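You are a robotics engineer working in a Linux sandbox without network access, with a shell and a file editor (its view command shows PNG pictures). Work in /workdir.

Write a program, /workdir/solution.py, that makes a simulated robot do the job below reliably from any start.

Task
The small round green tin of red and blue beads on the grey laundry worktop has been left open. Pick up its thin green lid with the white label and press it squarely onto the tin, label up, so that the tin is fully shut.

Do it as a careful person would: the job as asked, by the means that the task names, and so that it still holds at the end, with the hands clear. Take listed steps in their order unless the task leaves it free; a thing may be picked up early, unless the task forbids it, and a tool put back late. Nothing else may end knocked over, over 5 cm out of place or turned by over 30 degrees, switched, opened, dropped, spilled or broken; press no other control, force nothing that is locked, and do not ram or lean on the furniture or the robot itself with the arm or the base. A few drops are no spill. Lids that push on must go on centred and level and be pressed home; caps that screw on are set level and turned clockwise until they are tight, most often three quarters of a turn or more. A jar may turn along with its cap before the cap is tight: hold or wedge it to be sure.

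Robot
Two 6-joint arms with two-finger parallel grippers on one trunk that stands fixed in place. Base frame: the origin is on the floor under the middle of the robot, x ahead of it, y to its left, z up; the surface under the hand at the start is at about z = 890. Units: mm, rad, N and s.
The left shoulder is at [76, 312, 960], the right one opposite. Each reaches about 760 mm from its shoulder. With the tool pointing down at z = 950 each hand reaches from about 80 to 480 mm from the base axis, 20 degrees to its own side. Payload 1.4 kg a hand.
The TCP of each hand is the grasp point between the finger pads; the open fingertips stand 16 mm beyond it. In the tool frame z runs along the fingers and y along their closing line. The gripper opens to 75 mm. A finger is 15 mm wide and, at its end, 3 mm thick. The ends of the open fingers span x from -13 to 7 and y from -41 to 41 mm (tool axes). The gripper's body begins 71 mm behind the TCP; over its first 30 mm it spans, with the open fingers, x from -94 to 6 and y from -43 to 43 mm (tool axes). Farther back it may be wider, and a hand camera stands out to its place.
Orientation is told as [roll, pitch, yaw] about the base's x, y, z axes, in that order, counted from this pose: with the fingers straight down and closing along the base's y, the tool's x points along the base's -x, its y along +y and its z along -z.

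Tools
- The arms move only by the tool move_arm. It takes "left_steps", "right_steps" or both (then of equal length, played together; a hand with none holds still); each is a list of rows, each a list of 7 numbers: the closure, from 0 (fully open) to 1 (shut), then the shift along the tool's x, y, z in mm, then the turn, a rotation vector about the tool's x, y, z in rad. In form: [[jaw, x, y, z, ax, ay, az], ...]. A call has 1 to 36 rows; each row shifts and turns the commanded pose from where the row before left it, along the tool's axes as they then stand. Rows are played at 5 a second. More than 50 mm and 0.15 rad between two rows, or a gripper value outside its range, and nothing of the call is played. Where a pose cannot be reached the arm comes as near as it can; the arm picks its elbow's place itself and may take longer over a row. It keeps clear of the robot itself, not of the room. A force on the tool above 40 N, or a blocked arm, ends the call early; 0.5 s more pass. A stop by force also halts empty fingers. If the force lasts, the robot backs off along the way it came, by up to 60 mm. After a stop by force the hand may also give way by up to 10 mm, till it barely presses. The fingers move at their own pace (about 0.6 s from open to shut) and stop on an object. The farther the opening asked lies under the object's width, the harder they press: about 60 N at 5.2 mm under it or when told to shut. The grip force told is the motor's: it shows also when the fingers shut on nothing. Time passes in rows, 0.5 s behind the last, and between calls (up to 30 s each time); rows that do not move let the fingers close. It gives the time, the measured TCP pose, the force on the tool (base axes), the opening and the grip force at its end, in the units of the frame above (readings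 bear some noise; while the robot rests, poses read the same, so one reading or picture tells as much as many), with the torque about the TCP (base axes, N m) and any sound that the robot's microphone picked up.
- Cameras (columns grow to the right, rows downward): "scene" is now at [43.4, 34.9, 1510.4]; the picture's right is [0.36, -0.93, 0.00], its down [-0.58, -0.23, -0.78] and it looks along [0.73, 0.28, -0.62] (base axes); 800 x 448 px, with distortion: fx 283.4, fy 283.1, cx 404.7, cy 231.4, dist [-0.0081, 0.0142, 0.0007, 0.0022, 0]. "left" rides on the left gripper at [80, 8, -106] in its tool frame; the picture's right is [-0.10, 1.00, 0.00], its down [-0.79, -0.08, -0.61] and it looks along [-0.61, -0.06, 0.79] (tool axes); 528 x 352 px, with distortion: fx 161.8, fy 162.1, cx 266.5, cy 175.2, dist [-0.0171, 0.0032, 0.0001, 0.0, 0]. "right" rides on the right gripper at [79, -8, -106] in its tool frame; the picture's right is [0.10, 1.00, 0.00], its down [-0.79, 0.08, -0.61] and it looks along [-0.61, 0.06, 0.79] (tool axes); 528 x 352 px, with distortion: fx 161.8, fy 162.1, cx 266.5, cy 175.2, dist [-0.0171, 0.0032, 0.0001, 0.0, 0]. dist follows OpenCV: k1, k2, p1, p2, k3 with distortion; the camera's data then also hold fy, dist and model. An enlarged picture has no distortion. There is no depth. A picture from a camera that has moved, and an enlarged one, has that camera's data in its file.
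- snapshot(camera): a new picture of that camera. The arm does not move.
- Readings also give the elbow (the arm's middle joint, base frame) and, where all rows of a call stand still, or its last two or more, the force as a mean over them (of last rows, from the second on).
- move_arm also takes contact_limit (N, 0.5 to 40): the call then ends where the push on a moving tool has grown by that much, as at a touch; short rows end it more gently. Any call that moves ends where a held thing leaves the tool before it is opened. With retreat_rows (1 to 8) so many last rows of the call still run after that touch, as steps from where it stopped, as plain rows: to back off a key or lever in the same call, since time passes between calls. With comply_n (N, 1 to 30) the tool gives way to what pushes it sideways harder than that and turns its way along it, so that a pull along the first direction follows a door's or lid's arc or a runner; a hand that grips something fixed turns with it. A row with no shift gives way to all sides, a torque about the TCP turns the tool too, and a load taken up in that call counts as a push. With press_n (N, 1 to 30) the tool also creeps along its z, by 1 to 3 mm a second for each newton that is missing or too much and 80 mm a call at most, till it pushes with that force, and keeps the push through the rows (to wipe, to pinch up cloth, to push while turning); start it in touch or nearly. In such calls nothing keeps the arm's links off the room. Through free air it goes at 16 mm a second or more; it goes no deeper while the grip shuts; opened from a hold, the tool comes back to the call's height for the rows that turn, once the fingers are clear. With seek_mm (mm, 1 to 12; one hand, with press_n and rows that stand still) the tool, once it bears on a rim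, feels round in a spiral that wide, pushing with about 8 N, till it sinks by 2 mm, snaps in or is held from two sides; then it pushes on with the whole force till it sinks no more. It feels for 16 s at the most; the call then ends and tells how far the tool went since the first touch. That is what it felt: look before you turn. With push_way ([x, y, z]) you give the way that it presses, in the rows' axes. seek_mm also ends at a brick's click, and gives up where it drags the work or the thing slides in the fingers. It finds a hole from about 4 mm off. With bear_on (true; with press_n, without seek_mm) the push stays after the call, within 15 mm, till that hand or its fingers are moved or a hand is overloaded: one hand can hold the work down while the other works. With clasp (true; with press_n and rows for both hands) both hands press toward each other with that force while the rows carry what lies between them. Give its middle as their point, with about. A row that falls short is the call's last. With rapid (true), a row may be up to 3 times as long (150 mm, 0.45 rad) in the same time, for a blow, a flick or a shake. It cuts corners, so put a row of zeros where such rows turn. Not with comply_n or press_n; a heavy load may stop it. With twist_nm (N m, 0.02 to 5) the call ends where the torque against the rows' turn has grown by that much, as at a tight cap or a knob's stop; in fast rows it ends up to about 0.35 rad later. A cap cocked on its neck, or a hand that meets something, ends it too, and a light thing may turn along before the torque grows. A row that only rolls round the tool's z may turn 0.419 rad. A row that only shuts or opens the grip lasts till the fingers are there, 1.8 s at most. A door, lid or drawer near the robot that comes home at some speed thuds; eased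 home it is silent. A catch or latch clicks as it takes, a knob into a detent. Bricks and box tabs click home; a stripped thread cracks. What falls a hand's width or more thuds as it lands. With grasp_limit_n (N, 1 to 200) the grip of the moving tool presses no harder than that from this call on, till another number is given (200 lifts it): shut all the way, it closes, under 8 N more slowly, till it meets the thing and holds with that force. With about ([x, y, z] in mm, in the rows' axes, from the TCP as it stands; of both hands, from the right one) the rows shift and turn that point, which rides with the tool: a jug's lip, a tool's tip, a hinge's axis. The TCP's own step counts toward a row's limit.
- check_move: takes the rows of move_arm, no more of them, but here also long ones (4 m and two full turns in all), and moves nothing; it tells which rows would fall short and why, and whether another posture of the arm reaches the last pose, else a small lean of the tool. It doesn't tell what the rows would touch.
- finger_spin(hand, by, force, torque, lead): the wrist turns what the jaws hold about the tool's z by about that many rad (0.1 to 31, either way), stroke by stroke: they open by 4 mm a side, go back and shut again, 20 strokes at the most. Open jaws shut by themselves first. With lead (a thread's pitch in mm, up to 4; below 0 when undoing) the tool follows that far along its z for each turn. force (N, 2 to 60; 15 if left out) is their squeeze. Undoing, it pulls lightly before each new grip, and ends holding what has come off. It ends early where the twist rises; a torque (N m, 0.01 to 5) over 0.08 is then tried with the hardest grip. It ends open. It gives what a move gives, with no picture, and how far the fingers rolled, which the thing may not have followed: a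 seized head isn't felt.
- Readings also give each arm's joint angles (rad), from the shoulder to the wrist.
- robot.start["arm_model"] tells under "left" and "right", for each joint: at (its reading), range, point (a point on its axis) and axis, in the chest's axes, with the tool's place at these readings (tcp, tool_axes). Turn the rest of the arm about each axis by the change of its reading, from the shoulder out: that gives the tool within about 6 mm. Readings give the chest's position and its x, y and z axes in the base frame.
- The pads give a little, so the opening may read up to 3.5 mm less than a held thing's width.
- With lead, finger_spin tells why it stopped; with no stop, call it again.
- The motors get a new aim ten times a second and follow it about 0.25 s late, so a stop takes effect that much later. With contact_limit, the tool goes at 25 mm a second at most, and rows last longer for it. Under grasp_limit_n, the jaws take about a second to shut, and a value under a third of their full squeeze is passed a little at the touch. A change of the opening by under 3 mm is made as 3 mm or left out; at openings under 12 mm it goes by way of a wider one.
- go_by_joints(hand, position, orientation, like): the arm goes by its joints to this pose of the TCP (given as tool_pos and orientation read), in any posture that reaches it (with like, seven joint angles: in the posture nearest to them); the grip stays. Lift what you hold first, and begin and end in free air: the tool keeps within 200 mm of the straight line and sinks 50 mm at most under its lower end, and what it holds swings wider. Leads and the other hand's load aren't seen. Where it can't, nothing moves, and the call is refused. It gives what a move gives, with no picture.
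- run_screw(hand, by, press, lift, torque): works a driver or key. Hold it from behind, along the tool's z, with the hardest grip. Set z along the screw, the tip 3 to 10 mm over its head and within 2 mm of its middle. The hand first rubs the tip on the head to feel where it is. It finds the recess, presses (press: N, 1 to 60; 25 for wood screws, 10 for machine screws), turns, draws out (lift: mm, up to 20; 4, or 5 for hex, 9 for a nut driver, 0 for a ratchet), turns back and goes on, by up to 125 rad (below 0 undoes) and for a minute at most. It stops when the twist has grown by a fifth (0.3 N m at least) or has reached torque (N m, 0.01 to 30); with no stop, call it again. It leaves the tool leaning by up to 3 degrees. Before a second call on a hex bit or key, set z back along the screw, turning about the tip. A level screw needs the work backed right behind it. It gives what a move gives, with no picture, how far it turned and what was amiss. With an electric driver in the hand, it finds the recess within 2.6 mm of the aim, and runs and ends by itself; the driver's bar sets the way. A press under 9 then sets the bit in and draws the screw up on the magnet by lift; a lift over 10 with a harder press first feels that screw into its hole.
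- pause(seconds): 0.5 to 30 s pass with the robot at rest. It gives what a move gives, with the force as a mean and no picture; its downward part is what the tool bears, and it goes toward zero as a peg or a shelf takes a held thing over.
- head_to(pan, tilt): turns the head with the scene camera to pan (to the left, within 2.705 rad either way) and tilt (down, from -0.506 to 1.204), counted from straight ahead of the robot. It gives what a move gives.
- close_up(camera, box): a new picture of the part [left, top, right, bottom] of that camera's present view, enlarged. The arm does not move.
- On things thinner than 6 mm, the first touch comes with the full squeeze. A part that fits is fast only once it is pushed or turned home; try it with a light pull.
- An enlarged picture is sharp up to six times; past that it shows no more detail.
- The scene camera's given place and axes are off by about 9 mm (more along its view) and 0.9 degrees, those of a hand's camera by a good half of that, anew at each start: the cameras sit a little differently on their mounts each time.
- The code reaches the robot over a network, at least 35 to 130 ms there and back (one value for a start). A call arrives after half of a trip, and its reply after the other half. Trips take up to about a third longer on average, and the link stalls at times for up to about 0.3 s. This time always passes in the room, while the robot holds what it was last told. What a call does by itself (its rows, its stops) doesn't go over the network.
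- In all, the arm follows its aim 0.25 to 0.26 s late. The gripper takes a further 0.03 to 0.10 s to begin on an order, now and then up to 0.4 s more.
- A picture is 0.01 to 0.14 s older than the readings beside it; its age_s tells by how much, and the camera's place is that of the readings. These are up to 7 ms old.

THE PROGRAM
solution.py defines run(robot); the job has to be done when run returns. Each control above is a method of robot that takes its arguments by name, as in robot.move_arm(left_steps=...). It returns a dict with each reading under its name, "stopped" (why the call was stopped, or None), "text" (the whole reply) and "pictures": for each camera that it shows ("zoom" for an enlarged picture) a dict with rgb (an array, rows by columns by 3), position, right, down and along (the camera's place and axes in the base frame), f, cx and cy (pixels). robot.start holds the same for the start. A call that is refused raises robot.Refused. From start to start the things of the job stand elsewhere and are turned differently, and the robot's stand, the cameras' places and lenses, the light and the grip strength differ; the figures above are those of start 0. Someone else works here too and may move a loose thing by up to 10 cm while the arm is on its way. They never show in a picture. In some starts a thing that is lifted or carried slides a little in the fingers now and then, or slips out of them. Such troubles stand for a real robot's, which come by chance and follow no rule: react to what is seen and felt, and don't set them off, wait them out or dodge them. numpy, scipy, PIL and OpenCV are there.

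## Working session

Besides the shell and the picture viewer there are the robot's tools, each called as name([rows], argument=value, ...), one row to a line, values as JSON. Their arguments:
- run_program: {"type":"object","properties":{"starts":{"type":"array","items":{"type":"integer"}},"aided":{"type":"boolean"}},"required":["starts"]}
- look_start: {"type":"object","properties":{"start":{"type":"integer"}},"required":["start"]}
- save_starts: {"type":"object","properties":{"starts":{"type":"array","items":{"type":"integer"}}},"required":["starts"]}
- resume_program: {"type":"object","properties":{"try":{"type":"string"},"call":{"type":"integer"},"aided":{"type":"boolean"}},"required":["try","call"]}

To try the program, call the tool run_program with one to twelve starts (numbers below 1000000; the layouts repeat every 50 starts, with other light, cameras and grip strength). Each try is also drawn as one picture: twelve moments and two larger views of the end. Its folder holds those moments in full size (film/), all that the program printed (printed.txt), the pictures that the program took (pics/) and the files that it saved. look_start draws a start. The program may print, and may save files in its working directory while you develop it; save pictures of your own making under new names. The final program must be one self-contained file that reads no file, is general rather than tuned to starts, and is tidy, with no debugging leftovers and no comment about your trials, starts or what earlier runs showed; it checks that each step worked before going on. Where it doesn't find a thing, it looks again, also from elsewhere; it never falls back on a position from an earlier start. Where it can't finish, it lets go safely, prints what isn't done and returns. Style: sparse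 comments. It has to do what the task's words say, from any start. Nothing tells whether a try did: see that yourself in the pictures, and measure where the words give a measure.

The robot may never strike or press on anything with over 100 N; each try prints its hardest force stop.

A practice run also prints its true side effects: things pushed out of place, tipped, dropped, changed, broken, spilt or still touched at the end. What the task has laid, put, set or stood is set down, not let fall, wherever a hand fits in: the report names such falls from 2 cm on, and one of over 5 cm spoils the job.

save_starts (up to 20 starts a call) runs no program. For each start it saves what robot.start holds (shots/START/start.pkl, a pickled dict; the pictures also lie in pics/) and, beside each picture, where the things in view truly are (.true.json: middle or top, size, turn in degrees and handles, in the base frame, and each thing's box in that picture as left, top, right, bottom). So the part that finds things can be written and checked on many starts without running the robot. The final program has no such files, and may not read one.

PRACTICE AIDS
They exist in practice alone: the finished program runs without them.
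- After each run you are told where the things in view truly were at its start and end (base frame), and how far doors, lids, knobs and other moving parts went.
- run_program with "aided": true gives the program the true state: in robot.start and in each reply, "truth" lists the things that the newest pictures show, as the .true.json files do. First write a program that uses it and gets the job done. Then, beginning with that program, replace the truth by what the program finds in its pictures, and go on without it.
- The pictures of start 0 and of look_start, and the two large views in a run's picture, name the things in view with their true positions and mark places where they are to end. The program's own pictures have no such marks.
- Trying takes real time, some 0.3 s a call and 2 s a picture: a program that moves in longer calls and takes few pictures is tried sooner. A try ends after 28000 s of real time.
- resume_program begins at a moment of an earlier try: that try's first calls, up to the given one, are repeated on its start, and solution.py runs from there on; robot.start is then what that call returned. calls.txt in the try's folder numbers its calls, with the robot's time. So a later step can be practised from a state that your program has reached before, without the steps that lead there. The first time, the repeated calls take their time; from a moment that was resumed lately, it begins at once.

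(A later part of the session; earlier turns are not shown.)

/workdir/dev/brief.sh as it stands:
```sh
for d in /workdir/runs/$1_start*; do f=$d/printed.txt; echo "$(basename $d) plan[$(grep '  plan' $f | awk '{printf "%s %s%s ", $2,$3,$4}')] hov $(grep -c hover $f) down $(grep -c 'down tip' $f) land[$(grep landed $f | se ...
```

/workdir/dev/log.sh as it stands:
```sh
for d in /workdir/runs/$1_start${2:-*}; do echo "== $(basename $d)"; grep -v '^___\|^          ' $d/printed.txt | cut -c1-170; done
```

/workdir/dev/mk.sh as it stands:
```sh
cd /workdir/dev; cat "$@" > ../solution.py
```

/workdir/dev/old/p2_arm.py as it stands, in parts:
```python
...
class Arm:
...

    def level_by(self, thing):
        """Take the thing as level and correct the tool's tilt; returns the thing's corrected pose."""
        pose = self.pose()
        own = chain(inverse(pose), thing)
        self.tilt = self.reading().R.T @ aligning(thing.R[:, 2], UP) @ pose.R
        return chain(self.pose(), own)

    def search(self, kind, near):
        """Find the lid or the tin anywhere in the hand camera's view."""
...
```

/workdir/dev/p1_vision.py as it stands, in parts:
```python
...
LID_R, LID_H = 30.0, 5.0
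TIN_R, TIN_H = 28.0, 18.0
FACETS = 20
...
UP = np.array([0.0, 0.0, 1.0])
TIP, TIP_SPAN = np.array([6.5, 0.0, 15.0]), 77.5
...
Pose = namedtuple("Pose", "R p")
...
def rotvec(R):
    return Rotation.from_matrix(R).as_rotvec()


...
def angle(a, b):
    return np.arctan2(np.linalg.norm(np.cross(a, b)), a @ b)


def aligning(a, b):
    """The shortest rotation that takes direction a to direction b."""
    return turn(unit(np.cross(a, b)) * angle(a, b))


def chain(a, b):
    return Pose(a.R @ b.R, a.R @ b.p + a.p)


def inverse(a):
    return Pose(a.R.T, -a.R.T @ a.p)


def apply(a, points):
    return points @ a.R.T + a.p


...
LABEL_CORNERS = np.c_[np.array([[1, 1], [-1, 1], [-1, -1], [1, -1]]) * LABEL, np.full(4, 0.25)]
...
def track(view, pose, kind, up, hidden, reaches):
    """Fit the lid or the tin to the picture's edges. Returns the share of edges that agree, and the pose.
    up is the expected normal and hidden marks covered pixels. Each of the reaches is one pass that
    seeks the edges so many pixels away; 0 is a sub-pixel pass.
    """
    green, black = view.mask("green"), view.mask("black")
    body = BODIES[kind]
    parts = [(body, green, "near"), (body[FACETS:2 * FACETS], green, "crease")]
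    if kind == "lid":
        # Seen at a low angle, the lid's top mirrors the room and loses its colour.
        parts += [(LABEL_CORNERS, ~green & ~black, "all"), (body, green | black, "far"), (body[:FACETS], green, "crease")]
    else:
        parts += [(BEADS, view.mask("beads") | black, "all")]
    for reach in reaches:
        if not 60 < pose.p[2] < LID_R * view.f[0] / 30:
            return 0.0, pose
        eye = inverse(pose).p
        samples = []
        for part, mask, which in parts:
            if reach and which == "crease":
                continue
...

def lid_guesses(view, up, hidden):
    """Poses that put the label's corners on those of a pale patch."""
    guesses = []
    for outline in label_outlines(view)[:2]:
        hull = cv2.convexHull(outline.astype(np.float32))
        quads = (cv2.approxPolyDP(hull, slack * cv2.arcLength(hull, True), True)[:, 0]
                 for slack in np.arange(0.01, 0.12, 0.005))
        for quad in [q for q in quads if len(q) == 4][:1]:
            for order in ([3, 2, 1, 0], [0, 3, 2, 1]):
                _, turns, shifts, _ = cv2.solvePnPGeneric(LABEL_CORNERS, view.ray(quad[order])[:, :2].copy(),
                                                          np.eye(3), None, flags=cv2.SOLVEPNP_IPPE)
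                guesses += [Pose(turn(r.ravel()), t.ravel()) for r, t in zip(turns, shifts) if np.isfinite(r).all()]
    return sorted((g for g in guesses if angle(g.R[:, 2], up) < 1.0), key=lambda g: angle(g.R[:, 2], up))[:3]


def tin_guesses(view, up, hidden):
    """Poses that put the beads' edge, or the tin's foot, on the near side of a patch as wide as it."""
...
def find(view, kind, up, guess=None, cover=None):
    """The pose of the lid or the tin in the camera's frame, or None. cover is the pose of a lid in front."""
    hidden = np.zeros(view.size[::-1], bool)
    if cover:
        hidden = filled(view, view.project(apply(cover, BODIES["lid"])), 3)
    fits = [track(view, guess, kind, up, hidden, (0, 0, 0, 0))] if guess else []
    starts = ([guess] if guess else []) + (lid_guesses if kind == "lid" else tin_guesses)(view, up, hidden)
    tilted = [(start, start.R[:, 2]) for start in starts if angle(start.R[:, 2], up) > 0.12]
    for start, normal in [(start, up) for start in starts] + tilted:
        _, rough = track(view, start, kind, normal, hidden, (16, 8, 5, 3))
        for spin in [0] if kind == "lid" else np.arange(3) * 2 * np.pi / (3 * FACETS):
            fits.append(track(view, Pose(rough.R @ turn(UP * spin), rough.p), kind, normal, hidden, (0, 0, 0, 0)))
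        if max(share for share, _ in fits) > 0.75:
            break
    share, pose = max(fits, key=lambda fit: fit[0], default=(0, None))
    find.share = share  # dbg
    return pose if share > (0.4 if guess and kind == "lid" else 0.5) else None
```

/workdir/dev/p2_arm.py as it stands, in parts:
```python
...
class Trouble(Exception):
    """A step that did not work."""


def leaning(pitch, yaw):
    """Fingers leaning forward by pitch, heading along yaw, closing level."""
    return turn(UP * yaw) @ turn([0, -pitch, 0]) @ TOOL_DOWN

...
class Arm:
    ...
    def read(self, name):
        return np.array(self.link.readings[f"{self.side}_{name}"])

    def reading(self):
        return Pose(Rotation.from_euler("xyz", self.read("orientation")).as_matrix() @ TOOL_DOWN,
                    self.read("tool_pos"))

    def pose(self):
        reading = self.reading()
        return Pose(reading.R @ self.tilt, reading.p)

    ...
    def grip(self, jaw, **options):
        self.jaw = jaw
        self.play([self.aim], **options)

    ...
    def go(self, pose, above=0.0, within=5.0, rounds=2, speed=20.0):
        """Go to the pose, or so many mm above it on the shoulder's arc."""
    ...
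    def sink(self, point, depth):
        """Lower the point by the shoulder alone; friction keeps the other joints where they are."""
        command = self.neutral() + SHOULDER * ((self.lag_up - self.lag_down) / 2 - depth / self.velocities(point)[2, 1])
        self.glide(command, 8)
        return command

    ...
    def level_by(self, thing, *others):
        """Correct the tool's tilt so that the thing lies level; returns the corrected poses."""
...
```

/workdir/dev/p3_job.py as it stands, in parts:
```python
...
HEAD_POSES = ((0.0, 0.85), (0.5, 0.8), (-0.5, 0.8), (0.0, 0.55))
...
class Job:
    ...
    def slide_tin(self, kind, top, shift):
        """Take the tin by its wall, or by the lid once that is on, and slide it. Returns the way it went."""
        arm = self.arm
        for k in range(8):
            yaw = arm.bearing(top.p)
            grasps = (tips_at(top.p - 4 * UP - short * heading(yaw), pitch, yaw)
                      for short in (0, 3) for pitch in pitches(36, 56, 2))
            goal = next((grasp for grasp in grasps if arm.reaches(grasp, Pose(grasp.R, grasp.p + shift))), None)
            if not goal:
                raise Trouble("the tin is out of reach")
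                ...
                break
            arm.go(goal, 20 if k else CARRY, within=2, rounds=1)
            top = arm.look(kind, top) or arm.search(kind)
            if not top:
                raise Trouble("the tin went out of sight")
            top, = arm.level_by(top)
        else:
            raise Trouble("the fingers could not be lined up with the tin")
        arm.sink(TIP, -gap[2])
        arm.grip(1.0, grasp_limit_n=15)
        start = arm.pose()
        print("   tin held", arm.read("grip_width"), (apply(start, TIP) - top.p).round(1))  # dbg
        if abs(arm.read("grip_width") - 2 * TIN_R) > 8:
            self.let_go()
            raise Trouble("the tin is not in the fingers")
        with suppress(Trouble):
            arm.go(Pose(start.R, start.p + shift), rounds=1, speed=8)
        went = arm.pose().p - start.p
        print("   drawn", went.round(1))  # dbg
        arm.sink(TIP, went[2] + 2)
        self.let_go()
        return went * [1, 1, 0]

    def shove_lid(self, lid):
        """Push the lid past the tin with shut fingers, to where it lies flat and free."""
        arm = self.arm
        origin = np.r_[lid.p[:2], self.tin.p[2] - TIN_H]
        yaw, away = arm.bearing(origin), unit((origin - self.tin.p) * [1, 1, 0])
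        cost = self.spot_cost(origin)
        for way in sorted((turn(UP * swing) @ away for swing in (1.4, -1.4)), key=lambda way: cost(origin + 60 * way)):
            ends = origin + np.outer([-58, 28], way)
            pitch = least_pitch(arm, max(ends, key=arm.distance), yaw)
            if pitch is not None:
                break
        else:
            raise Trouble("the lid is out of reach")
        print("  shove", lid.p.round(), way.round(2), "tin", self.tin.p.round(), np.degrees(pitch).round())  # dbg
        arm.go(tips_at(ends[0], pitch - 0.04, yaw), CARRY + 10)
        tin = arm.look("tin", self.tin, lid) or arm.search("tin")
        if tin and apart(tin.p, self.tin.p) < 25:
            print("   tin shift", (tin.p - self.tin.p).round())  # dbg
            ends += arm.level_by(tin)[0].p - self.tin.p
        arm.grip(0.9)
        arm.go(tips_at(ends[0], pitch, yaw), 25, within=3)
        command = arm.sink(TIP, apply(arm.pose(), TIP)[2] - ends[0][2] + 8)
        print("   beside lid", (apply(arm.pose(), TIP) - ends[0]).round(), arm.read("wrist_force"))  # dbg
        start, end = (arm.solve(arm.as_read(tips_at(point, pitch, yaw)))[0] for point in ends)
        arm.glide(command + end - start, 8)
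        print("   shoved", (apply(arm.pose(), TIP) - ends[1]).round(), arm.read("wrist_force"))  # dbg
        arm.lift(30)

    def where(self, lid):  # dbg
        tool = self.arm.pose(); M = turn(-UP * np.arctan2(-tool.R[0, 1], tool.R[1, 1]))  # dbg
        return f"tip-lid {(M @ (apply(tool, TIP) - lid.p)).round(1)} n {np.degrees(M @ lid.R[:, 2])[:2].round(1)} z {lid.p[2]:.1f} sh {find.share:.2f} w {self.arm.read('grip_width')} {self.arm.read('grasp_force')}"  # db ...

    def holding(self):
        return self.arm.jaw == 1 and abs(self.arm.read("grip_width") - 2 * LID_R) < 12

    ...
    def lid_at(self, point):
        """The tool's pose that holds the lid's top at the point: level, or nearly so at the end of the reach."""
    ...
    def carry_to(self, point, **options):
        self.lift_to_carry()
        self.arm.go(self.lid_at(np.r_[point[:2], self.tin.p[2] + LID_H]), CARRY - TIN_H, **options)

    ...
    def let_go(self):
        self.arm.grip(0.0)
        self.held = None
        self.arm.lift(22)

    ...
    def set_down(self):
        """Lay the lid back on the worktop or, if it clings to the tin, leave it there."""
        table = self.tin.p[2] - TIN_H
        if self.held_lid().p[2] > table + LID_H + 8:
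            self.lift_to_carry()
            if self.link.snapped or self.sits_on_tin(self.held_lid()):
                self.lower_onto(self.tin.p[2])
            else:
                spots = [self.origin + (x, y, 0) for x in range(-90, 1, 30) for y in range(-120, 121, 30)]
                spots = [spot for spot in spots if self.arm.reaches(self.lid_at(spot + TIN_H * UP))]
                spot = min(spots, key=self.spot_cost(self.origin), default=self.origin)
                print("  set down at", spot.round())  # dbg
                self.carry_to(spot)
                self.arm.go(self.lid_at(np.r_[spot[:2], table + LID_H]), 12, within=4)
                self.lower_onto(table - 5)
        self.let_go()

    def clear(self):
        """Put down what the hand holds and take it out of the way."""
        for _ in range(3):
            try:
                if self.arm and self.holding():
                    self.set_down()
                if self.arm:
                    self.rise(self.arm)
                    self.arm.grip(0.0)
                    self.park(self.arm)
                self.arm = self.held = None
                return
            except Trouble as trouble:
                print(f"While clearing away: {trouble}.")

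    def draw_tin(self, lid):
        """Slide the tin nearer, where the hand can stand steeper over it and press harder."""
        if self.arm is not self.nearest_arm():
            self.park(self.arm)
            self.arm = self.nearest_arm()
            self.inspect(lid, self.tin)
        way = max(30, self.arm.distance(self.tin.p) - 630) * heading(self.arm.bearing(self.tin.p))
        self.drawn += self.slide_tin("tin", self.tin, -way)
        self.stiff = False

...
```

```bash
cd /workdir/dev; sh brief.sh 049 | cut -c1-200; sh log.sh 049 6 | grep -v "hover\|down tip\|hold tip\|mount" | cut -c1-150 | head -24
```

```text
049_start11 plan[right [35.0.] ] hov 8 down 2 land[[ 0.  -0.  -1.4] 0.67 ] press[17 22 26 ] along 1.6 side -0.0 w -0.3 tilt 0.3 0.83
   drawn [-25.6  14.4  -0.5]
   drawn [ 23.9 -12.6  -0.3]
049_start13 plan[right [39.0.] ] hov 7 down 3 land[[-0.5 -0.  -1.1] 0.61 ] press[17 ] along 1.0 side -0.0 w -0.2 tilt 0.3 0.91
   drawn [-24.8 -12.2   0.3]
  shove [565. -30. 897.] [-0.55 -0.84  0.  ] tin [617. -53. 910.] 41.0
   drawn [24.  11.2  0.5]
049_start18 plan[right [35.0.] ] hov 9 down 3 land[[-0.5 -0.1 -1.2] 0.69 ] press[17 ] along 1.3 side -0.0 w -0.3 tilt 0.4 0.92
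   drawn [-25.9  -4.6  -0.2]
   drawn [24.8  4.7  0.2]
049_start19 plan[left [48.0.] ] hov 10 down 4 land[None 0.36 None 0.32 ] press[17 22 ] along 0.5 side 0.0 w -0.1 tilt 0.1 0.92
   drawn [-28.5 -10.5   0.2]
Starting over: the tin is out of reach.
   drawn [29.1  9.9  0.9]
049_start6 plan[] hov 0 down 0 land[] press[] 
Starting over: the tin is out of reach.
Starting over: the tin is out of reach.
Starting over: the tin is out of reach.
Starting over: the tin is out of reach.
Starting over: the tin is out of reach.
Starting over: the tin is out of reach.
Starting over: the tin is out of reach.
Starting over: the tin is out of reach.
Starting over: the tin is out of reach.
Starting over: the tin is out of reach.
Not done: the lid could not be pressed home on the tin.
049_start8 plan[right [40.0.] ] hov 5 down 4 land[[ 0.5  0.1 -2.3] 0.68 ] press[17 22 26 ] along 1.3 side 0.1 w -0.2 tilt 0.2 0.76
   drawn [-25.5  11.8   0.3]
  shove [518.  67. 895.] [0.13 0.99 0.  ] tin [577.  49. 908.] 28.0
   drawn [ 24.3 -12.1   0.3]
== 049_start6
  scene tin [637.  25. 908.] 0.0 0.92
  scene lid [507.  28. 895.] 1.0 0.86
   draw [259.5  -7.6 -60.2] [52.  13.8] 0.96 [655.  11. 908.]
Starting over: the tin is out of reach.
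  scene tin [713.   9. 908.] 0.0 0.92
  scene lid [507.  28. 895.] 1.0 0.86
  scene tin [713.   9. 908.] 0.0 0.92
Starting over: the tin is out of reach.
  scene tin [713.   9. 908.] 1.0 0.92
  scene lid [507.  28. 895.] 1.0 0.86
  scene tin [713.   9. 908.] 0.0 0.92
Starting over: the tin is out of reach.
  scene tin [713.   9. 908.] 1.0 0.92
  scene lid [507.  28. 895.] 1.0 0.87
  scene tin [713.   9. 908.] 0.0 0.92
Starting over: the tin is out of reach.
  scene tin [713.   9. 908.] 0.0 0.92
  scene lid [507.  28. 895.] 1.0 0.86
  scene tin [713.   9. 908.] 0.0 0.92
Starting over: the tin is out of reach.
  scene tin [713.   9. 908.] 0.0 0.92
  scene lid [507.  28. 895.] 1.0 0.87
  scene tin [713.   9. 908.] 0.0 0.92
```

```bash
cd /workdir/dev; python - <<'E'
s=open('p3_job.py').read()
a=s.index('        arm.sink(TIP, -gap[2])\n'); b=s.index('    def shove_lid(self, lid):')
s=s[:a]+'''        arm.sink(TIP, -gap[2])
        try:
            arm.grip(1.0, grasp_limit_n=15)
            start = arm.pose()
            print("   tin held", arm.read("grip_width"), (apply(start, TIP) - top.p).round(1))  # dbg
            if abs(arm.read("grip_width") - 2 * TIN_R) > 8:
                raise Trouble("the tin is not in the fingers")
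            with suppress(Trouble):
                arm.go(Pose(start.R, start.p + shift), rounds=1, speed=8)
            went = arm.pose().p - start.p
            print("   drawn", went.round(1))  # dbg
            self.drawn += went * [1, 1, 0]
            arm.sink(TIP, went[2] + 2)
        finally:
            self.let_go()

'''+s[b:]
s=s.replace('''once that is on, and slide it. Returns the way it went."""''','''once that is on, and slide it over the worktop."""''')
s=s.replace('self.drawn += self.slide_tin(','self.slide_tin(')
s=s.replace('''                self.carry_to(spot)
                self.arm.go(self.lid_at(np.r_[spot[:2], table + LID_H]), 12, within=4)
''','''                with suppress(Trouble):
                    self.carry_to(spot)
                    self.arm.go(self.lid_at(np.r_[spot[:2], table + LID_H]), 12, within=4)
''')
s=s.replace('''                if self.arm and self.holding():''','''                if self.held and self.holding():''')
s=s.replace('''            except Trouble as trouble:
                print(f"While''','''            except FAULTS as trouble:
                print(f"While''')
s=s.replace('''        except Trouble as trouble:
            done = False''','''        except FAULTS as trouble:
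            done = False''')
open('p3_job.py','w').write(s)
s=open('p2_arm.py').read()
s=s.replace('''    """A step that did not work."""

''','''    """A step that did not work."""


FAULTS = (Trouble, ValueError, IndexError, cv2.error)

''')
open('p2_arm.py','w').write(s)
E
cat > final.sh <<'E'
cd /workdir/dev; cat p1_vision.py p2_arm.py p3_job.py | grep -v '# dbg' | cat -s | python -c "
import sys,re
s=sys.stdin.read()
s=re.sub(r'\n\n(def |class |# ---|FAULTS)', r'\n\n\n\1', s)
s=re.sub(r'(# -----+ [a-z ]+)\n\n\n', r'\1\n\n', s)
sys.stdout.write(s)" > ../solution.py
E
sh final.sh; python -m py_compile ../solution.py; wc ../solution.py; awk 'length>120{print FILENAME": "FNR": "length}' ../solution.py
python - <<'E'
import ast,collections
src=open('/workdir/solution.py').read(); t=ast.parse(src)
uses=collections.Counter()
for n in ast.walk(t):
    if isinstance(n,ast.Name) and isinstance(n.ctx,ast.Load): uses[n.id]+=1
    if isinstance(n,ast.Attribute) and isinstance(n.ctx,ast.Load): uses[n.attr]+=1
for n in ast.walk(t):
    if isinstance(n,(ast.FunctionDef,ast.ClassDef)) and not uses[n.name] and not n.name.startswith('__'): print('unused def',n.name)
    if isinstance(n,ast.Name) and isinstance(n.ctx,ast.Store) and not uses[n.id] and n.id!='_': print('unused',n.id,n.lineno)
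    if isinstance(n,ast.Attribute) and isinstance(n.ctx,ast.Store) and not uses[n.attr]: print('unused attr',n.attr,n.lineno)
for f in ast.walk(t):
    if isinstance(f,ast.FunctionDef):
        loads={n.id for n in ast.walk(f) if isinstance(n,ast.Name) and isinstance(n.ctx,ast.Load)}
        st={n.id for n in ast.walk(f) if isinstance(n,ast.Name) and isinstance(n.ctx,ast.Store)}|{a.arg for a in f.args.args}
        if st-loads-{'_','self'}: print(f.name, st-loads-{'_','self'})
E
sed -n '690,1200p' ../solution.py
```

```text
 1175  6290 52756 ../solution.py
../solution.py: 222: 122
unused def run
lid_guesses {'hidden'}

    def level_by(self, thing, *others):
        """Correct the tool's tilt so that the thing lies level; returns the corrected poses."""
        before = self.pose()
        tilt = self.reading().R.T @ aligning(thing.R[:, 2], UP) @ before.R
        if np.linalg.norm(rotvec(tilt)) < 0.16:
            self.tilt = tilt
        change = chain(self.pose(), inverse(before))
        return [pose and chain(change, pose) for pose in (thing, *others)]


# ---------------------------------------------------------------- the job

GRIP_N = 35
CARRY = 36.0
HEAD_POSES = ((0.0, 0.85), (0.5, 0.8), (-0.5, 0.8), (0.0, 0.55))
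VIEWPOINTS = ((90, 0, 85), (70, 25, 70), (120, -40, 70), (100, 60, 110), (150, 0, 130))


def pitches(first, last, step=1):
    return np.radians(np.arange(first, last + 0.1, step))


def apart(a, b):
    return np.hypot(*(a - b)[:2])


def leans(lid):
    return angle(lid.R[:, 2], UP) > 0.18


def beneath(lid):
    """Where the tin is if the lid sits on it."""
    return Pose(lid.R, lid.p - (LID_H + 0.5) * lid.R[:, 2])


def seated(lid, tin, eye):
    """Whether the lid sits squarely on the tin. Depth is the least certain, so it counts least."""
    miss, ray = tin.p - beneath(lid).p, unit(tin.p - eye)
    return (abs(miss @ ray) < 6 and np.linalg.norm(np.cross(miss, ray)) < 1.8
            and angle(lid.R[:, 2], tin.R[:, 2]) < 0.07)


def least_pitch(arm, point, yaw, most=52):
    """The steepest hand that reaches the point with its elbow still bent, or None."""
    for pitch in pitches(28, most):
        q = arm.joints_for(tips_at(point, pitch, yaw))
        if q is not None and q[2] > np.interp(pitch, [0.6, 0.85, 0.91], [0.78, 0.66, 0.6]):
            return pitch
    return None


def crowding(lid, tin, pitch, yaw):
    """By how much the tin stands in the way of the fingers, or of the camera and its view."""
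    ahead, aside, _ = turn(-UP * yaw) @ (tin.p - lid.p)
    if np.hypot(ahead, aside) < LID_R:
        return 0.0
    fingers = np.hypot(ahead - np.clip(ahead, -25, 12), abs(aside) - 38) - TIN_R
    behind = np.hypot(ahead - np.clip(ahead, -150 if pitch > 0.63 else -80, -60), aside) - TIN_R
    return 3 * max(0, 16 - fingers) + (2 if pitch > 0.63 else 0.4) * max(0, 36 - behind)


def plan(arm, lid, tin):
    """Cost, pitch and yaw of the arm's best grasp of the lid. The same pitch has to reach the tin."""
    at_tin = least_pitch(arm, tin.p, arm.bearing(tin.p), 55)
    options = [(1000 + arm.distance(lid.p), None, None)]
    for swing in np.radians(np.arange(-40, 41, 10)):
        yaw = arm.bearing(lid.p) + swing
        at_lid = least_pitch(arm, lid.p, yaw)
        if at_lid is not None:
            pitch = max(at_lid, at_tin or 0.6)
            cost = 100 * pitch + 20 * abs(swing) + crowding(lid, tin, pitch, yaw) + 200 * (at_tin is None)
            options.append((cost + 0.02 * arm.distance(tin.p), min(pitch, max(at_lid, 0.84)), yaw))
    return min(options, key=lambda option: option[0])


class Job:
    def __init__(self, robot):
        self.link = Link(robot)
        self.arms = [Arm(self.link, side) for side in ("left", "right")]
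        self.arm = None
        self.scene = None
        self.tin = None
        self.origin = None
        self.held = None
        self.drawn = np.zeros(3)
        self.stiff = self.fumbled = self.shut = False

    def spot_from_head(self, kinds):
        """Rough places of the things, from the scene camera."""
        found = {}
        for pan, tilt in HEAD_POSES:
            self.link.call("head_to", pan=pan, tilt=tilt)
            view = self.link.picture("scene")
            if not self.held:
                self.scene = view if (pan, tilt) == HEAD_POSES[0] else self.scene
            for kind in set(kinds) - set(found):
                top = TABLE_Z + (LID_H if kind == "lid" else TIN_H)
                for outline in OUTLINES[kind](view)[:4]:
                    point = view.at_height(view.ray((outline.min(0) + outline.max(0)) / 2), top)
                    if min(arm.distance(point) for arm in self.arms) > 800:
                        continue
                    zoom = self.link.picture("scene", box_around(outline, 3.0, view.size))
                    seen = find(zoom, kind, zoom.camera.R.T @ UP)
                    if seen:
                        R = zoom.camera.R @ seen.R
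                        found[kind] = Pose(R, zoom.at_height(seen.p, top + LID_R * np.hypot(*R[:2, 2])))
                    elif len(OUTLINES[kind](zoom)) == 1:
                        found[kind] = Pose(np.eye(3), point)
                    if kind in found:
                        break
            if len(found) == len(kinds):
                break
        return [found.get(kind) for kind in kinds]

    def survey(self):
        """Rough places of the lid and the tin; a tin that doesn't show may be under the lid."""
        lid, tin = self.spot_from_head(("lid", "tin"))
        for arm in self.arms:
            if not (lid and tin):
                self.park(arm)
                lid, tin = lid or arm.search("lid"), tin or arm.search("tin")
        if not (lid and tin):
            again = self.spot_from_head(("lid", "tin"))
            lid, tin = lid or again[0], tin or again[1]
        if not lid:
            raise Trouble("the lid, label up, is nowhere to be seen")
        return lid, tin or beneath(lid)

    def nearest_arm(self):
        return min(self.arms, key=lambda arm: arm.distance(self.tin.p))

    def rise(self, arm):
        arm.lift(TABLE_Z + 100 - arm.pose().p[2])

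    def park(self, arm):
        self.rise(arm)
        yaw = 0.1 if arm.side == "left" else -0.1
        point = arm.points[0] + 300 * heading(yaw)
        arm.go(tips_at(np.r_[point[:2], TABLE_Z + 150], 0.3, yaw), within=30, speed=35)

    def inspect(self, lid, tin):
        """Measure both things with the hand's camera, and the camera by the fingertips."""
        arm = self.arm
        self.rise(arm)
        yaw, seen = arm.bearing(lid.p), None
        for k, (back, aside, height) in enumerate(VIEWPOINTS):
            back += max(0, arm.distance(lid.p) - 530)
            point = lid.p + turn(UP * yaw) @ [-back, aside, height]
            pitch = next((pitch for pitch in pitches(14, 30, 4) if arm.reaches(tips_at(point, pitch, yaw))), 0.6)
            arm.go(tips_at(point, pitch, yaw), within=15, rounds=1, speed=35)
            if not arm.calibrated:
                arm.calibrate()
            if arm.calibrated or k >= 3:
                seen = arm.search("lid")
                if seen:
                    seen, = arm.level_by(seen)
                    self.tin = arm.search("tin", seen) or arm.look("tin", beneath(seen), seen)
                    if self.tin:
                        return seen
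                elif leans(lid):
                    # A lid that slopes away hides its label from the low camera, but it rests on the tin.
                    self.tin = arm.search("tin")
                    if self.tin and apart(self.tin.p, tin.p) < 40:
                        return Pose(lid.R, lid.p + self.tin.p - tin.p)
        if not seen:
            raise Trouble("the hand's camera doesn't find the lid")
        self.tin = self.spot_from_head(("tin",))[0] or beneath(seen)
        return seen

    def reach_for(self, lid):
        """Bring the open fingertips just above the lid's sides."""
        arm = self.arm
        planned = None
        for k in range(18):
            if planned is None:
                _, pitch, yaw = plan(arm, lid, self.tin)
                if pitch is None:
                    raise Trouble(f"the lid is out of the {arm.side} arm's reach")
                planned = lid.p
                arm.go(tips_at(lid.p - 10 * heading(yaw), pitch - 0.04, yaw), CARRY + 4, speed=25)
            lid = arm.look("lid", lid) or arm.search("lid")
            if not lid:
                raise Trouble("the lid went out of sight")
            lid, = arm.level_by(lid)
            if apart(lid.p, planned) > 25:
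                arm.lift(lid.p[2] + CARRY - apply(arm.pose(), TIP)[2])
                self.tin, planned = arm.search("tin") or self.tin, None
                continue
            goal = tips_at(lid.p - (LID_H - 0.5) * UP, pitch, yaw)
            if arm.hover(goal, TIP, 15, CARRY + 4, 1.5 + 0.1 * k):
                return lid
        raise Trouble("the fingers could not be lined up with the lid")

    def pick(self, lid):
        arm = self.arm
        lid = self.reach_for(lid)
        arm.grip(0.11)
        depth = (lid.p - apply(arm.pose(), TIP))[2]
        command = arm.sink(TIP, 2 - depth)
        for _ in range(7):
            expected, lid = lid, arm.look("lid", lid)
            if not lid or apart(lid.p, expected.p) > 8:
                raise Trouble("the lid is not between the fingers")
            before, depth = depth, (lid.p - apply(arm.pose(), TIP)) @ lid.R[:, 2]
            if depth > LID_H - 0.5 or LID_H - 2.2 < depth < before + 0.2:
                break
            command = command + 0.006 * SHOULDER
            arm.glide(command, 8)
        self.origin = lid.p
        self.held = chain(inverse(arm.pose()), lid)
        arm.grip(1.0, grasp_limit_n=GRIP_N)
        self.check_hold()
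        self.lift_to_carry()
        self.check_hold()

    def slide_tin(self, kind, top, shift):
        """Take the tin by its wall, or by the lid once that is on, and slide it over the worktop."""
        arm = self.arm
        for k in range(8):
            yaw = arm.bearing(top.p)
            grasps = (tips_at(top.p - 4 * UP - short * heading(yaw), pitch, yaw)
                      for short in (0, 3) for pitch in pitches(36, 56, 2))
            goal = next((grasp for grasp in grasps if arm.reaches(grasp, Pose(grasp.R, grasp.p + shift))), None)
            if not goal:
                raise Trouble("the tin is out of reach")
            gap = apply(goal, TIP) - apply(arm.pose(), TIP)
            if k > 1 and np.linalg.norm(gap[:2]) < 4:
                break
            arm.go(goal, 20 if k else CARRY, within=2, rounds=1)
            top = arm.look(kind, top) or arm.search(kind)
            if not top:
                raise Trouble("the tin went out of sight")
            top, = arm.level_by(top)
        else:
            raise Trouble("the fingers could not be lined up with the tin")
        arm.sink(TIP, -gap[2])
        try:
            arm.grip(1.0, grasp_limit_n=15)
            start = arm.pose()
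            if abs(arm.read("grip_width") - 2 * TIN_R) > 8:
                raise Trouble("the tin is not in the fingers")
            with suppress(Trouble):
                arm.go(Pose(start.R, start.p + shift), rounds=1, speed=8)
            went = arm.pose().p - start.p
            self.drawn += went * [1, 1, 0]
            arm.sink(TIP, went[2] + 2)
        finally:
            self.let_go()

    def shove_lid(self, lid):
        """Push the lid past the tin with shut fingers, to where it lies flat and free."""
        arm = self.arm
        origin = np.r_[lid.p[:2], self.tin.p[2] - TIN_H]
        yaw, away = arm.bearing(origin), unit((origin - self.tin.p) * [1, 1, 0])
        cost = self.spot_cost(origin)
        for way in sorted((turn(UP * swing) @ away for swing in (1.4, -1.4)), key=lambda way: cost(origin + 60 * way)):
            ends = origin + np.outer([-58, 28], way)
            pitch = least_pitch(arm, max(ends, key=arm.distance), yaw)
            if pitch is not None:
                break
        else:
            raise Trouble("the lid is out of reach")
        arm.go(tips_at(ends[0], pitch - 0.04, yaw), CARRY + 10)
        tin = arm.look("tin", self.tin, lid) or arm.search("tin")
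        if tin and apart(tin.p, self.tin.p) < 25:
            ends += arm.level_by(tin)[0].p - self.tin.p
        arm.grip(0.9)
        arm.go(tips_at(ends[0], pitch, yaw), 25, within=3)
        command = arm.sink(TIP, apply(arm.pose(), TIP)[2] - ends[0][2] + 8)
        start, end = (arm.solve(arm.as_read(tips_at(point, pitch, yaw)))[0] for point in ends)
        arm.glide(command + end - start, 8)
        arm.lift(30)

    def holding(self):
        return self.arm.jaw == 1 and abs(self.arm.read("grip_width") - 2 * LID_R) < 12

    def check_hold(self, view=None):
        """Measure how the lid sits in the fingers."""
        arm = self.arm
        if not self.holding():
            raise Trouble("the lid is not in the fingers")
        near = self.held_lid()
        lid = (view and arm.measure(view, "lid", near)) or arm.look("lid", near)
        if not lid:
            raise Trouble("the held lid can't be seen")
        held = chain(inverse(arm.pose()), lid)
        self.held = held
        tip = apply(inverse(self.held), TIP)
        if np.linalg.norm(tip[:2]) > 11 or tip[2] > -2.2:
            raise Trouble("the lid sits badly in the fingers")
        return lid

    def held_lid(self):
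        return chain(self.arm.pose(), self.held)

    def lid_at(self, point):
        """The tool's pose that holds the lid's top at the point: level, or nearly so at the end of the reach."""
        normal, yaw = self.held.R[:, 2], self.arm.bearing(point)
        flat = leaning(np.arctan2(-normal[0], -normal[2]), yaw)
        flat = aligning(flat @ normal, UP) @ flat
        for lean in pitches(0, 7, 0.5):
            R = turn(np.cross(heading(yaw), UP) * lean) @ flat
            pose = Pose(R, point - R @ self.held.p)
            q = self.arm.joints_for(pose)
            if q is not None and q[2] > STRAIGHTEST + 0.05:
                break
        return pose

    def lift_to_carry(self):
        """Raise the lid above the tin and whatever else stands about, and no higher."""
        self.arm.lift(self.tin.p[2] - TIN_H + CARRY + LID_H - self.held_lid().p[2])

    def carry_to(self, point, **options):
        self.lift_to_carry()
        self.arm.go(self.lid_at(np.r_[point[:2], self.tin.p[2] + LID_H]), CARRY - TIN_H, **options)

    def see_both(self):
        """Measure the held lid and the tin below it; a tin that has been moved is sought anew."""
        arm = self.arm
        for away in (None, (0, 0), (-50, 50), (-50, -50)):
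            if away:
                self.carry_to(self.tin.p + turn(UP * arm.bearing(self.tin.p)) @ (*away, 0))
            view = arm.view_of(lid=self.held_lid(), tin=self.tin)
            lid = self.check_hold(view)
            tin = (arm.measure(view, "tin", self.tin, lid) or arm.measure(view, "tin", beneath(lid), lid)
                   or arm.search("tin", lid))
            if tin:
                return arm.level_by(tin)[0]
        raise Trouble("the tin went out of sight")

    def align(self, ahead):
        """Bring the lid just above the tin, so that it will come down centred, unless it is on it already."""
        arm = self.arm
        for k in range(24):
            tin = self.see_both()
            if self.link.snapped or np.linalg.norm(tin.p - beneath(self.held_lid()).p) < 3.5:
                return
            self.tin = tin
            goal = self.lid_at(tin.p + (LID_H + 2) * UP + ahead * heading(arm.bearing(tin.p)))
            if arm.hover(goal, self.held.p, 15, CARRY - TIN_H - 2, 1.0 + 0.07 * k):
                return
        raise Trouble("the lid could not be lined up with the tin")

    def sits_on_tin(self, lid):
        tin = self.arm.look("tin", beneath(lid), lid)
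        return bool(tin) and seated(lid, tin, self.arm.camera().p)

    def check_shut(self, lid):
        self.shut = bool(lid) and self.sits_on_tin(lid)
        if not self.shut:
            raise Trouble("the lid is not seen to sit squarely on the tin")
        return lid

    def lower_onto(self, z):
        self.arm.sink(self.held.p, self.held_lid().p[2] - LID_H - z + 2)
        self.arm.rest()

    def let_go(self):
        self.arm.grip(0.0)
        self.held = None
        self.arm.lift(22)

    def put_on(self):
        """Set the lid on the tin, press it till it snaps home and let go. Returns the lid's pose."""
        arm = self.arm
        self.carry_to(self.tin.p)
        for k, ahead in enumerate((0, 0, 0, -1.5, 1.5)):
            self.align(ahead)
            self.lower_onto(self.tin.p[2])
            lid = self.check_hold()
            tin = arm.look("tin", beneath(lid), lid)
            centred = bool(tin) and apart(tin.p, lid.p) < 3
            if (centred or k > 0 or self.link.snapped) and arm.press(self.held.p):
                lid = self.held_lid()
                self.let_go()
                return self.check_shut(arm.look("lid", lid))
            arm.lift(15)
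        self.stiff = True
        raise Trouble("the lid did not snap home")

    def spot_cost(self, origin):
        """Rates spots for the lid: bare ones are best, close to the hand that is nearest the tin."""
        taker, scene = self.nearest_arm(), self.scene

        def patch(point, radius):
            return filled(scene, scene.project(apply(inverse(scene.camera), point + ring(radius, 0))))

        edges = np.hypot(*np.gradient(cv2.GaussianBlur(np.log(scene.light + 0.1), (0, 0), 1.0)))
        edges[patch(origin, 65) | patch(self.tin.p, 65)] = 0
        return lambda spot: (max(taker.distance(spot), 560) + 0.2 * apart(spot, origin)
                             + 4 * max(0, 120 - apart(spot, self.tin.p))
                             + 3000 * edges[patch(spot, 60)].max(initial=0.04))

    def set_down(self):
        """Lay the lid back on the worktop or, if it clings to the tin, leave it there."""
        table = self.tin.p[2] - TIN_H
        if self.held_lid().p[2] > table + LID_H + 8:
            self.lift_to_carry()
            if self.link.snapped or self.sits_on_tin(self.held_lid()):
                self.lower_onto(self.tin.p[2])
            else:
                spots = [self.origin + (x, y, 0) for x in range(-90, 1, 30) for y in range(-120, 121, 30)]
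                spots = [spot for spot in spots if self.arm.reaches(self.lid_at(spot + TIN_H * UP))]
                spot = min(spots, key=self.spot_cost(self.origin), default=self.origin)
                with suppress(Trouble):
                    self.carry_to(spot)
                    self.arm.go(self.lid_at(np.r_[spot[:2], table + LID_H]), 12, within=4)
                self.lower_onto(table - 5)
        self.let_go()

    def clear(self):
        """Put down what the hand holds and take it out of the way."""
        for _ in range(3):
            try:
                if self.held and self.holding():
                    self.set_down()
                if self.arm:
                    self.rise(self.arm)
                    self.arm.grip(0.0)
                    self.park(self.arm)
                self.arm = self.held = None
                return
            except FAULTS as trouble:
                print(f"While clearing away: {trouble}.")

    def draw_tin(self, lid):
        """Slide the tin nearer, where the hand can stand steeper over it and press harder."""
        if self.arm is not self.nearest_arm():
            self.park(self.arm)
            self.arm = self.nearest_arm()
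            self.inspect(lid, self.tin)
        way = max(30, self.arm.distance(self.tin.p) - 630) * heading(self.arm.bearing(self.tin.p))
        self.slide_tin("tin", self.tin, -way)
        self.stiff = False

    def displaced(self):
        return np.linalg.norm(self.drawn) > 12

    def make_ready(self, lid):
        """Draw a far tin nearer, or free a lid that lies too close to it; true if there was no need."""
        far = self.nearest_arm().distance(self.tin.p) > (560 if self.stiff else 660)
        if far and not (leans(lid) or self.displaced() or self.link.snapped):
            self.draw_tin(lid)
        elif leans(lid) or LID_R < apart(lid.p, self.tin.p) < (90 if self.fumbled else 66):
            self.fumbled = False
            self.shove_lid(lid)
        else:
            return True
        return False

    def attempt(self):
        """One go at the job; true if the tin is then shut and in its place."""
        lid, tin = self.survey()
        self.arm = min(self.arms, key=lambda arm: plan(arm, lid, tin)[0])
        lid = self.inspect(lid, tin)
        self.shut = self.link.snapped and self.sits_on_tin(lid)
        if not self.shut:
            if not self.make_ready(lid):
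                return False
            self.fumbled = True
            self.pick(lid)
            self.fumbled = False
            lid = self.put_on()
        if self.displaced():
            self.slide_tin("lid", lid, -self.drawn)
            self.check_shut(self.arm.search("lid"))
        return not self.displaced()


def run(robot):
    job = Job(robot)
    for _ in range(10):
        try:
            done = job.attempt()
        except FAULTS as trouble:
            done = False
            print(f"Starting over: {trouble}.")
        job.clear()
        if done:
            print("The lid has snapped home and the tin is shut.")
            return
    if job.shut:
        print("Not done: the tin is shut, but could not be slid back to its place.")
    else:
        print("Not done: the lid could not be pressed home on the tin.")
```

```bash
cd /workdir/dev; python - <<'E'
s=open('p2_arm.py').read()
a=s.index('    def level_by(self, thing, *others):')
s=s[:a]+'''    def level_by(self, thing):
        """Correct the tool's tilt so that the thing lies level; returns the thing's corrected pose."""
        before = self.pose()
        tilt = self.reading().R.T @ aligning(thing.R[:, 2], UP) @ before.R
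        if np.linalg.norm(rotvec(tilt)) < 0.16:
            self.tilt = tilt
        return chain(self.pose(), chain(inverse(before), thing))
'''
open('p2_arm.py','w').write(s)
s=open('p3_job.py').read()
for x in ('seen','lid','top'):
    assert f'{x}, = arm.level_by({x})' in s
    s=s.replace(f'{x}, = arm.level_by({x})',f'{x} = arm.level_by({x})')
s=s.replace('arm.level_by(tin)[0]','arm.level_by(tin)')
s=s.replace('''        held = chain(inverse(arm.pose()), lid)
        if view is None or np.linalg.norm(held.p - self.held.p) > 0.5: print("   hold", self.where(lid))  # dbg
        self.held = held
''','''        if view is None or np.linalg.norm(chain(inverse(arm.pose()), lid).p - self.held.p) > 0.5: print("   hold", self.where(lid))  # dbg
        self.held = chain(inverse(arm.pose()), lid)
''')
s=s.replace('''            if not self.held:
                self.scene = view if (pan, tilt) == HEAD_POSES[0] else self.scene
''','''            if (pan, tilt) == HEAD_POSES[0]:
                self.scene = view
''')
s=s.replace('''class Job:
    def __init__''','''class Job:
    """The steps of the job. held is the lid's pose in the tool's frame; drawn is how far the tin has been slid."""

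    def __init__''')
open('p3_job.py','w').write(s)
s=open('p1_vision.py').read()
s=s.replace('def lid_guesses(view, up, hidden):','def lid_guesses(view, up):')
s=s.replace('''    starts = ([guess] if guess else []) + (lid_guesses if kind == "lid" else tin_guesses)(view, up, hidden)
    tilted = [(start, start.R[:, 2]) for start in starts if angle(start.R[:, 2], up) > 0.12]
    for start, normal in [(start, up) for start in starts] + tilted:
        _, rough = track(view, start, kind, normal, hidden, (16, 8, 5, 3))
''','''    seeds = ([guess] if guess else []) + (lid_guesses(view, up) if kind == "lid" else tin_guesses(view, up, hidden))
    tilted = [(seed, seed.R[:, 2]) for seed in seeds if angle(seed.R[:, 2], up) > 0.12]
    for seed, normal in [(seed, up) for seed in seeds] + tilted:
        _, rough = track(view, seed, kind, normal, hidden, (16, 8, 5, 3))
''')
s=s.replace('''        parts += [(LABEL_CORNERS, ~green & ~black, "all"), (body, green | black, "far"), (body[:FACETS], green, "crease")]
''','''        parts += [(LABEL_CORNERS, ~green & ~black, "all"), (body, green | black, "far"),
                  (body[:FACETS], green, "crease")]
''')
open('p1_vision.py','w').write(s)
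E
grep -n level_by p*.py; sh mk.sh p1_vision.py p2_arm.py p3_job.py; python -m py_compile ../solution.py
```

```text
p2_arm.py:389:    def level_by(self, thing):
p3_job.py:152:                    seen = arm.level_by(seen)
p3_job.py:181:            lid = arm.level_by(lid)
p3_job.py:232:            top = arm.level_by(top)
p3_job.py:269:            ends += arm.level_by(tin).p - self.tin.p
p3_job.py:337:                return arm.level_by(tin)
```

run_program(starts=[71,72,73,74,75,76,77,78,79,100,101,102])

```text
start 71: the program ran to its end; ended at 62 s after 61 calls; force stops 0; side effects: none; picture: runs/050_start71/film.png
truly, at the start (base frame, mm): small notions tin middle [615.0, -122.0, 899.0], turned -72.0 degrees; thimble middle [517.0, -200.0, 900.0], turned 90.0 degrees; sock middle [547.0, 395.0, 895.0], its own corners (two of the hem, then the upper outer ends) [[699.0, 513.0, 899.0], [497.0, 470.0, 892.0], [432.0, 232.0, 893.0], [511.0, 218.0, 894.0]], the middle of its top edge [576.0, 438.0, 892.0], 100% lying open; notions tin lid middle [470.0, 70.0, 892.0], turned 90.0 degrees; washing machine power button middle [304.0, -250.0, 760.0], slid to -0.0 (shut 0.0, open 2.0); washing machine start button middle [304.0, -355.0, 760.0], slid to -0.0 (shut 0.0, open 2.0); washing machine soap drawer middle [387.0, 86.0, 770.0], slid to 0.0 (shut 0.0, open 200.0); laundry capsule middle [795.0, -183.0, 898.0], turned 151.0 degrees; laundry capsule middle [793.0, -122.0, 899.0], turned 131.0 degrees; washing machine program dial middle [296.0, -95.0, 776.0], turned to -0.0 degrees (shut 0.0, open 315.0); laundry capsule middle [800.0, -57.0, 898.0], turned 111.0 degrees; laundry capsule middle [793.0, 0.0, 899.0], turned 90.0 degrees
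truly, at the end (base frame, mm): small notions tin middle [617.0, -122.0, 899.0], turned -72.0 degrees; thimble middle [517.0, -200.0, 900.0], turned 90.0 degrees; sock middle [547.0, 395.0, 895.0], its own corners (two of the hem, then the upper outer ends) [[699.0, 513.0, 899.0], [497.0, 470.0, 892.0], [432.0, 232.0, 893.0], [511.0, 218.0, 894.0]], the middle of its top edge [576.0, 438.0, 892.0], 100% lying open; washing machine start button middle [304.0, -355.0, 760.0], slid to -0.0 (shut 0.0, open 2.0); washing machine power button middle [304.0, -250.0, 760.0], slid to -0.0 (shut 0.0, open 2.0); washing machine soap drawer middle [387.0, 86.0, 770.0], slid to 0.0 (shut 0.0, open 200.0); notions tin lid middle [617.0, -122.0, 911.0], turned 68.0 degrees; washing machine program dial middle [296.0, -95.0, 776.0], turned to -0.0 degrees (shut 0.0, open 315.0)
truly, parts that move: washing machine power button slides from 0 (shut) to 2 (open) mm: -0 at the start, -0 to -0 on the way, -0 at the end; washing machine start button slides from 0 (shut) to 2 (open) mm: -0 at the start, -0 to -0 on the way, -0 at the end; washing machine soap drawer slides from 0 (shut) to 200 (open) mm: 0 at the start, 0 to 0 on the way, 0 at the end; washing machine program dial turns from 0 (shut) to 315 (open) degrees: -0 at the start, -0 to -0 on the way, -0 at the end; washer water valve turns from 0 (shut) to 90 (open) degrees: 0 at the start, 0 to 0 on the way, 0 at the end
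3
The lid has snapped home and the tin is shut.
                                                                                                                                                                                                                                                                                                                                                                                                                                                                                                                                                                                                                                                                                                                                                                                                                                                                                                                                                                                                                                                                                                                                                                                                                                                                                                                                                                                                                                                                                                                                                                                                                                                                                                                                                                                                                                                                                                                                                                                                                                                                                                                                                                                                                                                                                                                                                                                                                                                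                                                                                                  .

start 72: the program ran to its end; ended at 95 s after 81 calls; force stops 0; side effects: none; picture: runs/050_start72/film.png
truly, at the start (base frame, mm): small notions tin middle [626.0, -121.0, 899.0], turned 124.0 degrees; washing machine power button middle [354.0, -250.0, 760.0], slid to -0.0 (shut 0.0, open 2.0); washing machine start button middle [354.0, -355.0, 760.0], slid to -0.0 (shut 0.0, open 2.0); washing machine program dial middle [346.0, -95.0, 776.0], turned to -0.0 degrees (shut 0.0, open 315.0); thimble middle [567.0, -200.0, 900.0], turned 90.0 degrees; washing machine soap drawer middle [437.0, 86.0, 770.0], slid to 0.0 (shut 0.0, open 200.0); sock middle [597.0, 395.0, 895.0], its own corners (two of the hem, then the upper outer ends) [[749.0, 513.0, 899.0], [547.0, 470.0, 892.0], [482.0, 232.0, 893.0], [561.0, 218.0, 894.0]], the middle of its top edge [626.0, 438.0, 892.0], 100% lying open; notions tin lid middle [520.0, 70.0, 892.0], turned 90.0 degrees
truly, at the end (base frame, mm): small notions tin middle [629.0, -120.0, 899.0], turned 125.0 degrees; washing machine soap drawer middle [437.0, 86.0, 770.0], slid to 0.0 (shut 0.0, open 200.0); thimble middle [567.0, -200.0, 900.0], turned 90.0 degrees; washing machine start button middle [354.0, -355.0, 760.0], slid to -0.0 (shut 0.0, open 2.0); sock middle [597.0, 395.0, 895.0], its own corners (two of the hem, then the upper outer ends) [[749.0, 513.0, 899.0], [547.0, 470.0, 892.0], [482.0, 232.0, 893.0], [561.0, 218.0, 894.0]], the middle of its top edge [626.0, 438.0, 892.0], 100% lying open; washing machine power button middle [354.0, -250.0, 760.0], slid to -0.0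 (shut 0.0, open 2.0); washing machine program dial middle [346.0, -95.0, 776.0], turned to -0.0 degrees (shut 0.0, open 315.0); notions tin lid middle [629.0, -120.0, 911.0], turned 68.0 degrees
truly, parts that move: washing machine power button slides from 0 (shut) to 2 (open) mm: -0 at the start, -0 to -0 on the way, -0 at the end; washing machine start button slides from 0 (shut) to 2 (open) mm: -0 at the start, -0 to -0 on the way, -0 at the end; washing machine program dial turns from 0 (shut) to 315 (open) degrees: -0 at the start, -0 to -0 on the way, -0 at the end; washing machine soap drawer slides from 0 (shut) to 200 (open) mm: 0 at the start, 0 to 0 on the way, 0 at the end; washer water valve turns from 0 (shut) to 90 (open) degrees: 0 at the start, 0 to 0 on the way, 0 at the end
6
The lid has snapped home and the tin is shut.
                                                                                                                                                                                                                                                                                                                                                                                                                                                                                                                                                                                                                                                                                                                                                                                                                                                                                                                                                                                                                                                                                                                                                                                                                                                                                                                                                                                                                                                                                                                                                                                                        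                                                                                                                                                                                                                                                                                                                                                                                                                                                                                                                                                                                                                                                                                                                                                                                                                                                                                                                                          .

start 73: the program ran to its end; ended at 71 s after 60 calls; force stops 0; side effects: none; picture: runs/050_start73/film.png
truly, at the start (base frame, mm): small notions tin middle [639.0, -90.0, 899.0], turned -126.0 degrees; thimble middle [517.0, -200.0, 900.0], turned 90.0 degrees; sock middle [547.0, 395.0, 895.0], its own corners (two of the hem, then the upper outer ends) [[699.0, 513.0, 899.0], [497.0, 470.0, 892.0], [432.0, 232.0, 893.0], [511.0, 218.0, 894.0]], the middle of its top edge [576.0, 438.0, 892.0], 100% lying open; washing machine power button middle [304.0, -250.0, 760.0], slid to -0.0 (shut 0.0, open 2.0); laundry capsule middle [795.0, -183.0, 898.0], turned 151.0 degrees; laundry capsule middle [793.0, -122.0, 899.0], turned 131.0 degrees; washing machine program dial middle [296.0, -95.0, 776.0], turned to -0.0 degrees (shut 0.0, open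 315.0); notions tin lid middle [470.0, 70.0, 892.0], turned 90.0 degrees; laundry capsule middle [800.0, -57.0, 898.0], turned 111.0 degrees; laundry capsule middle [793.0, 0.0, 899.0], turned 90.0 degrees
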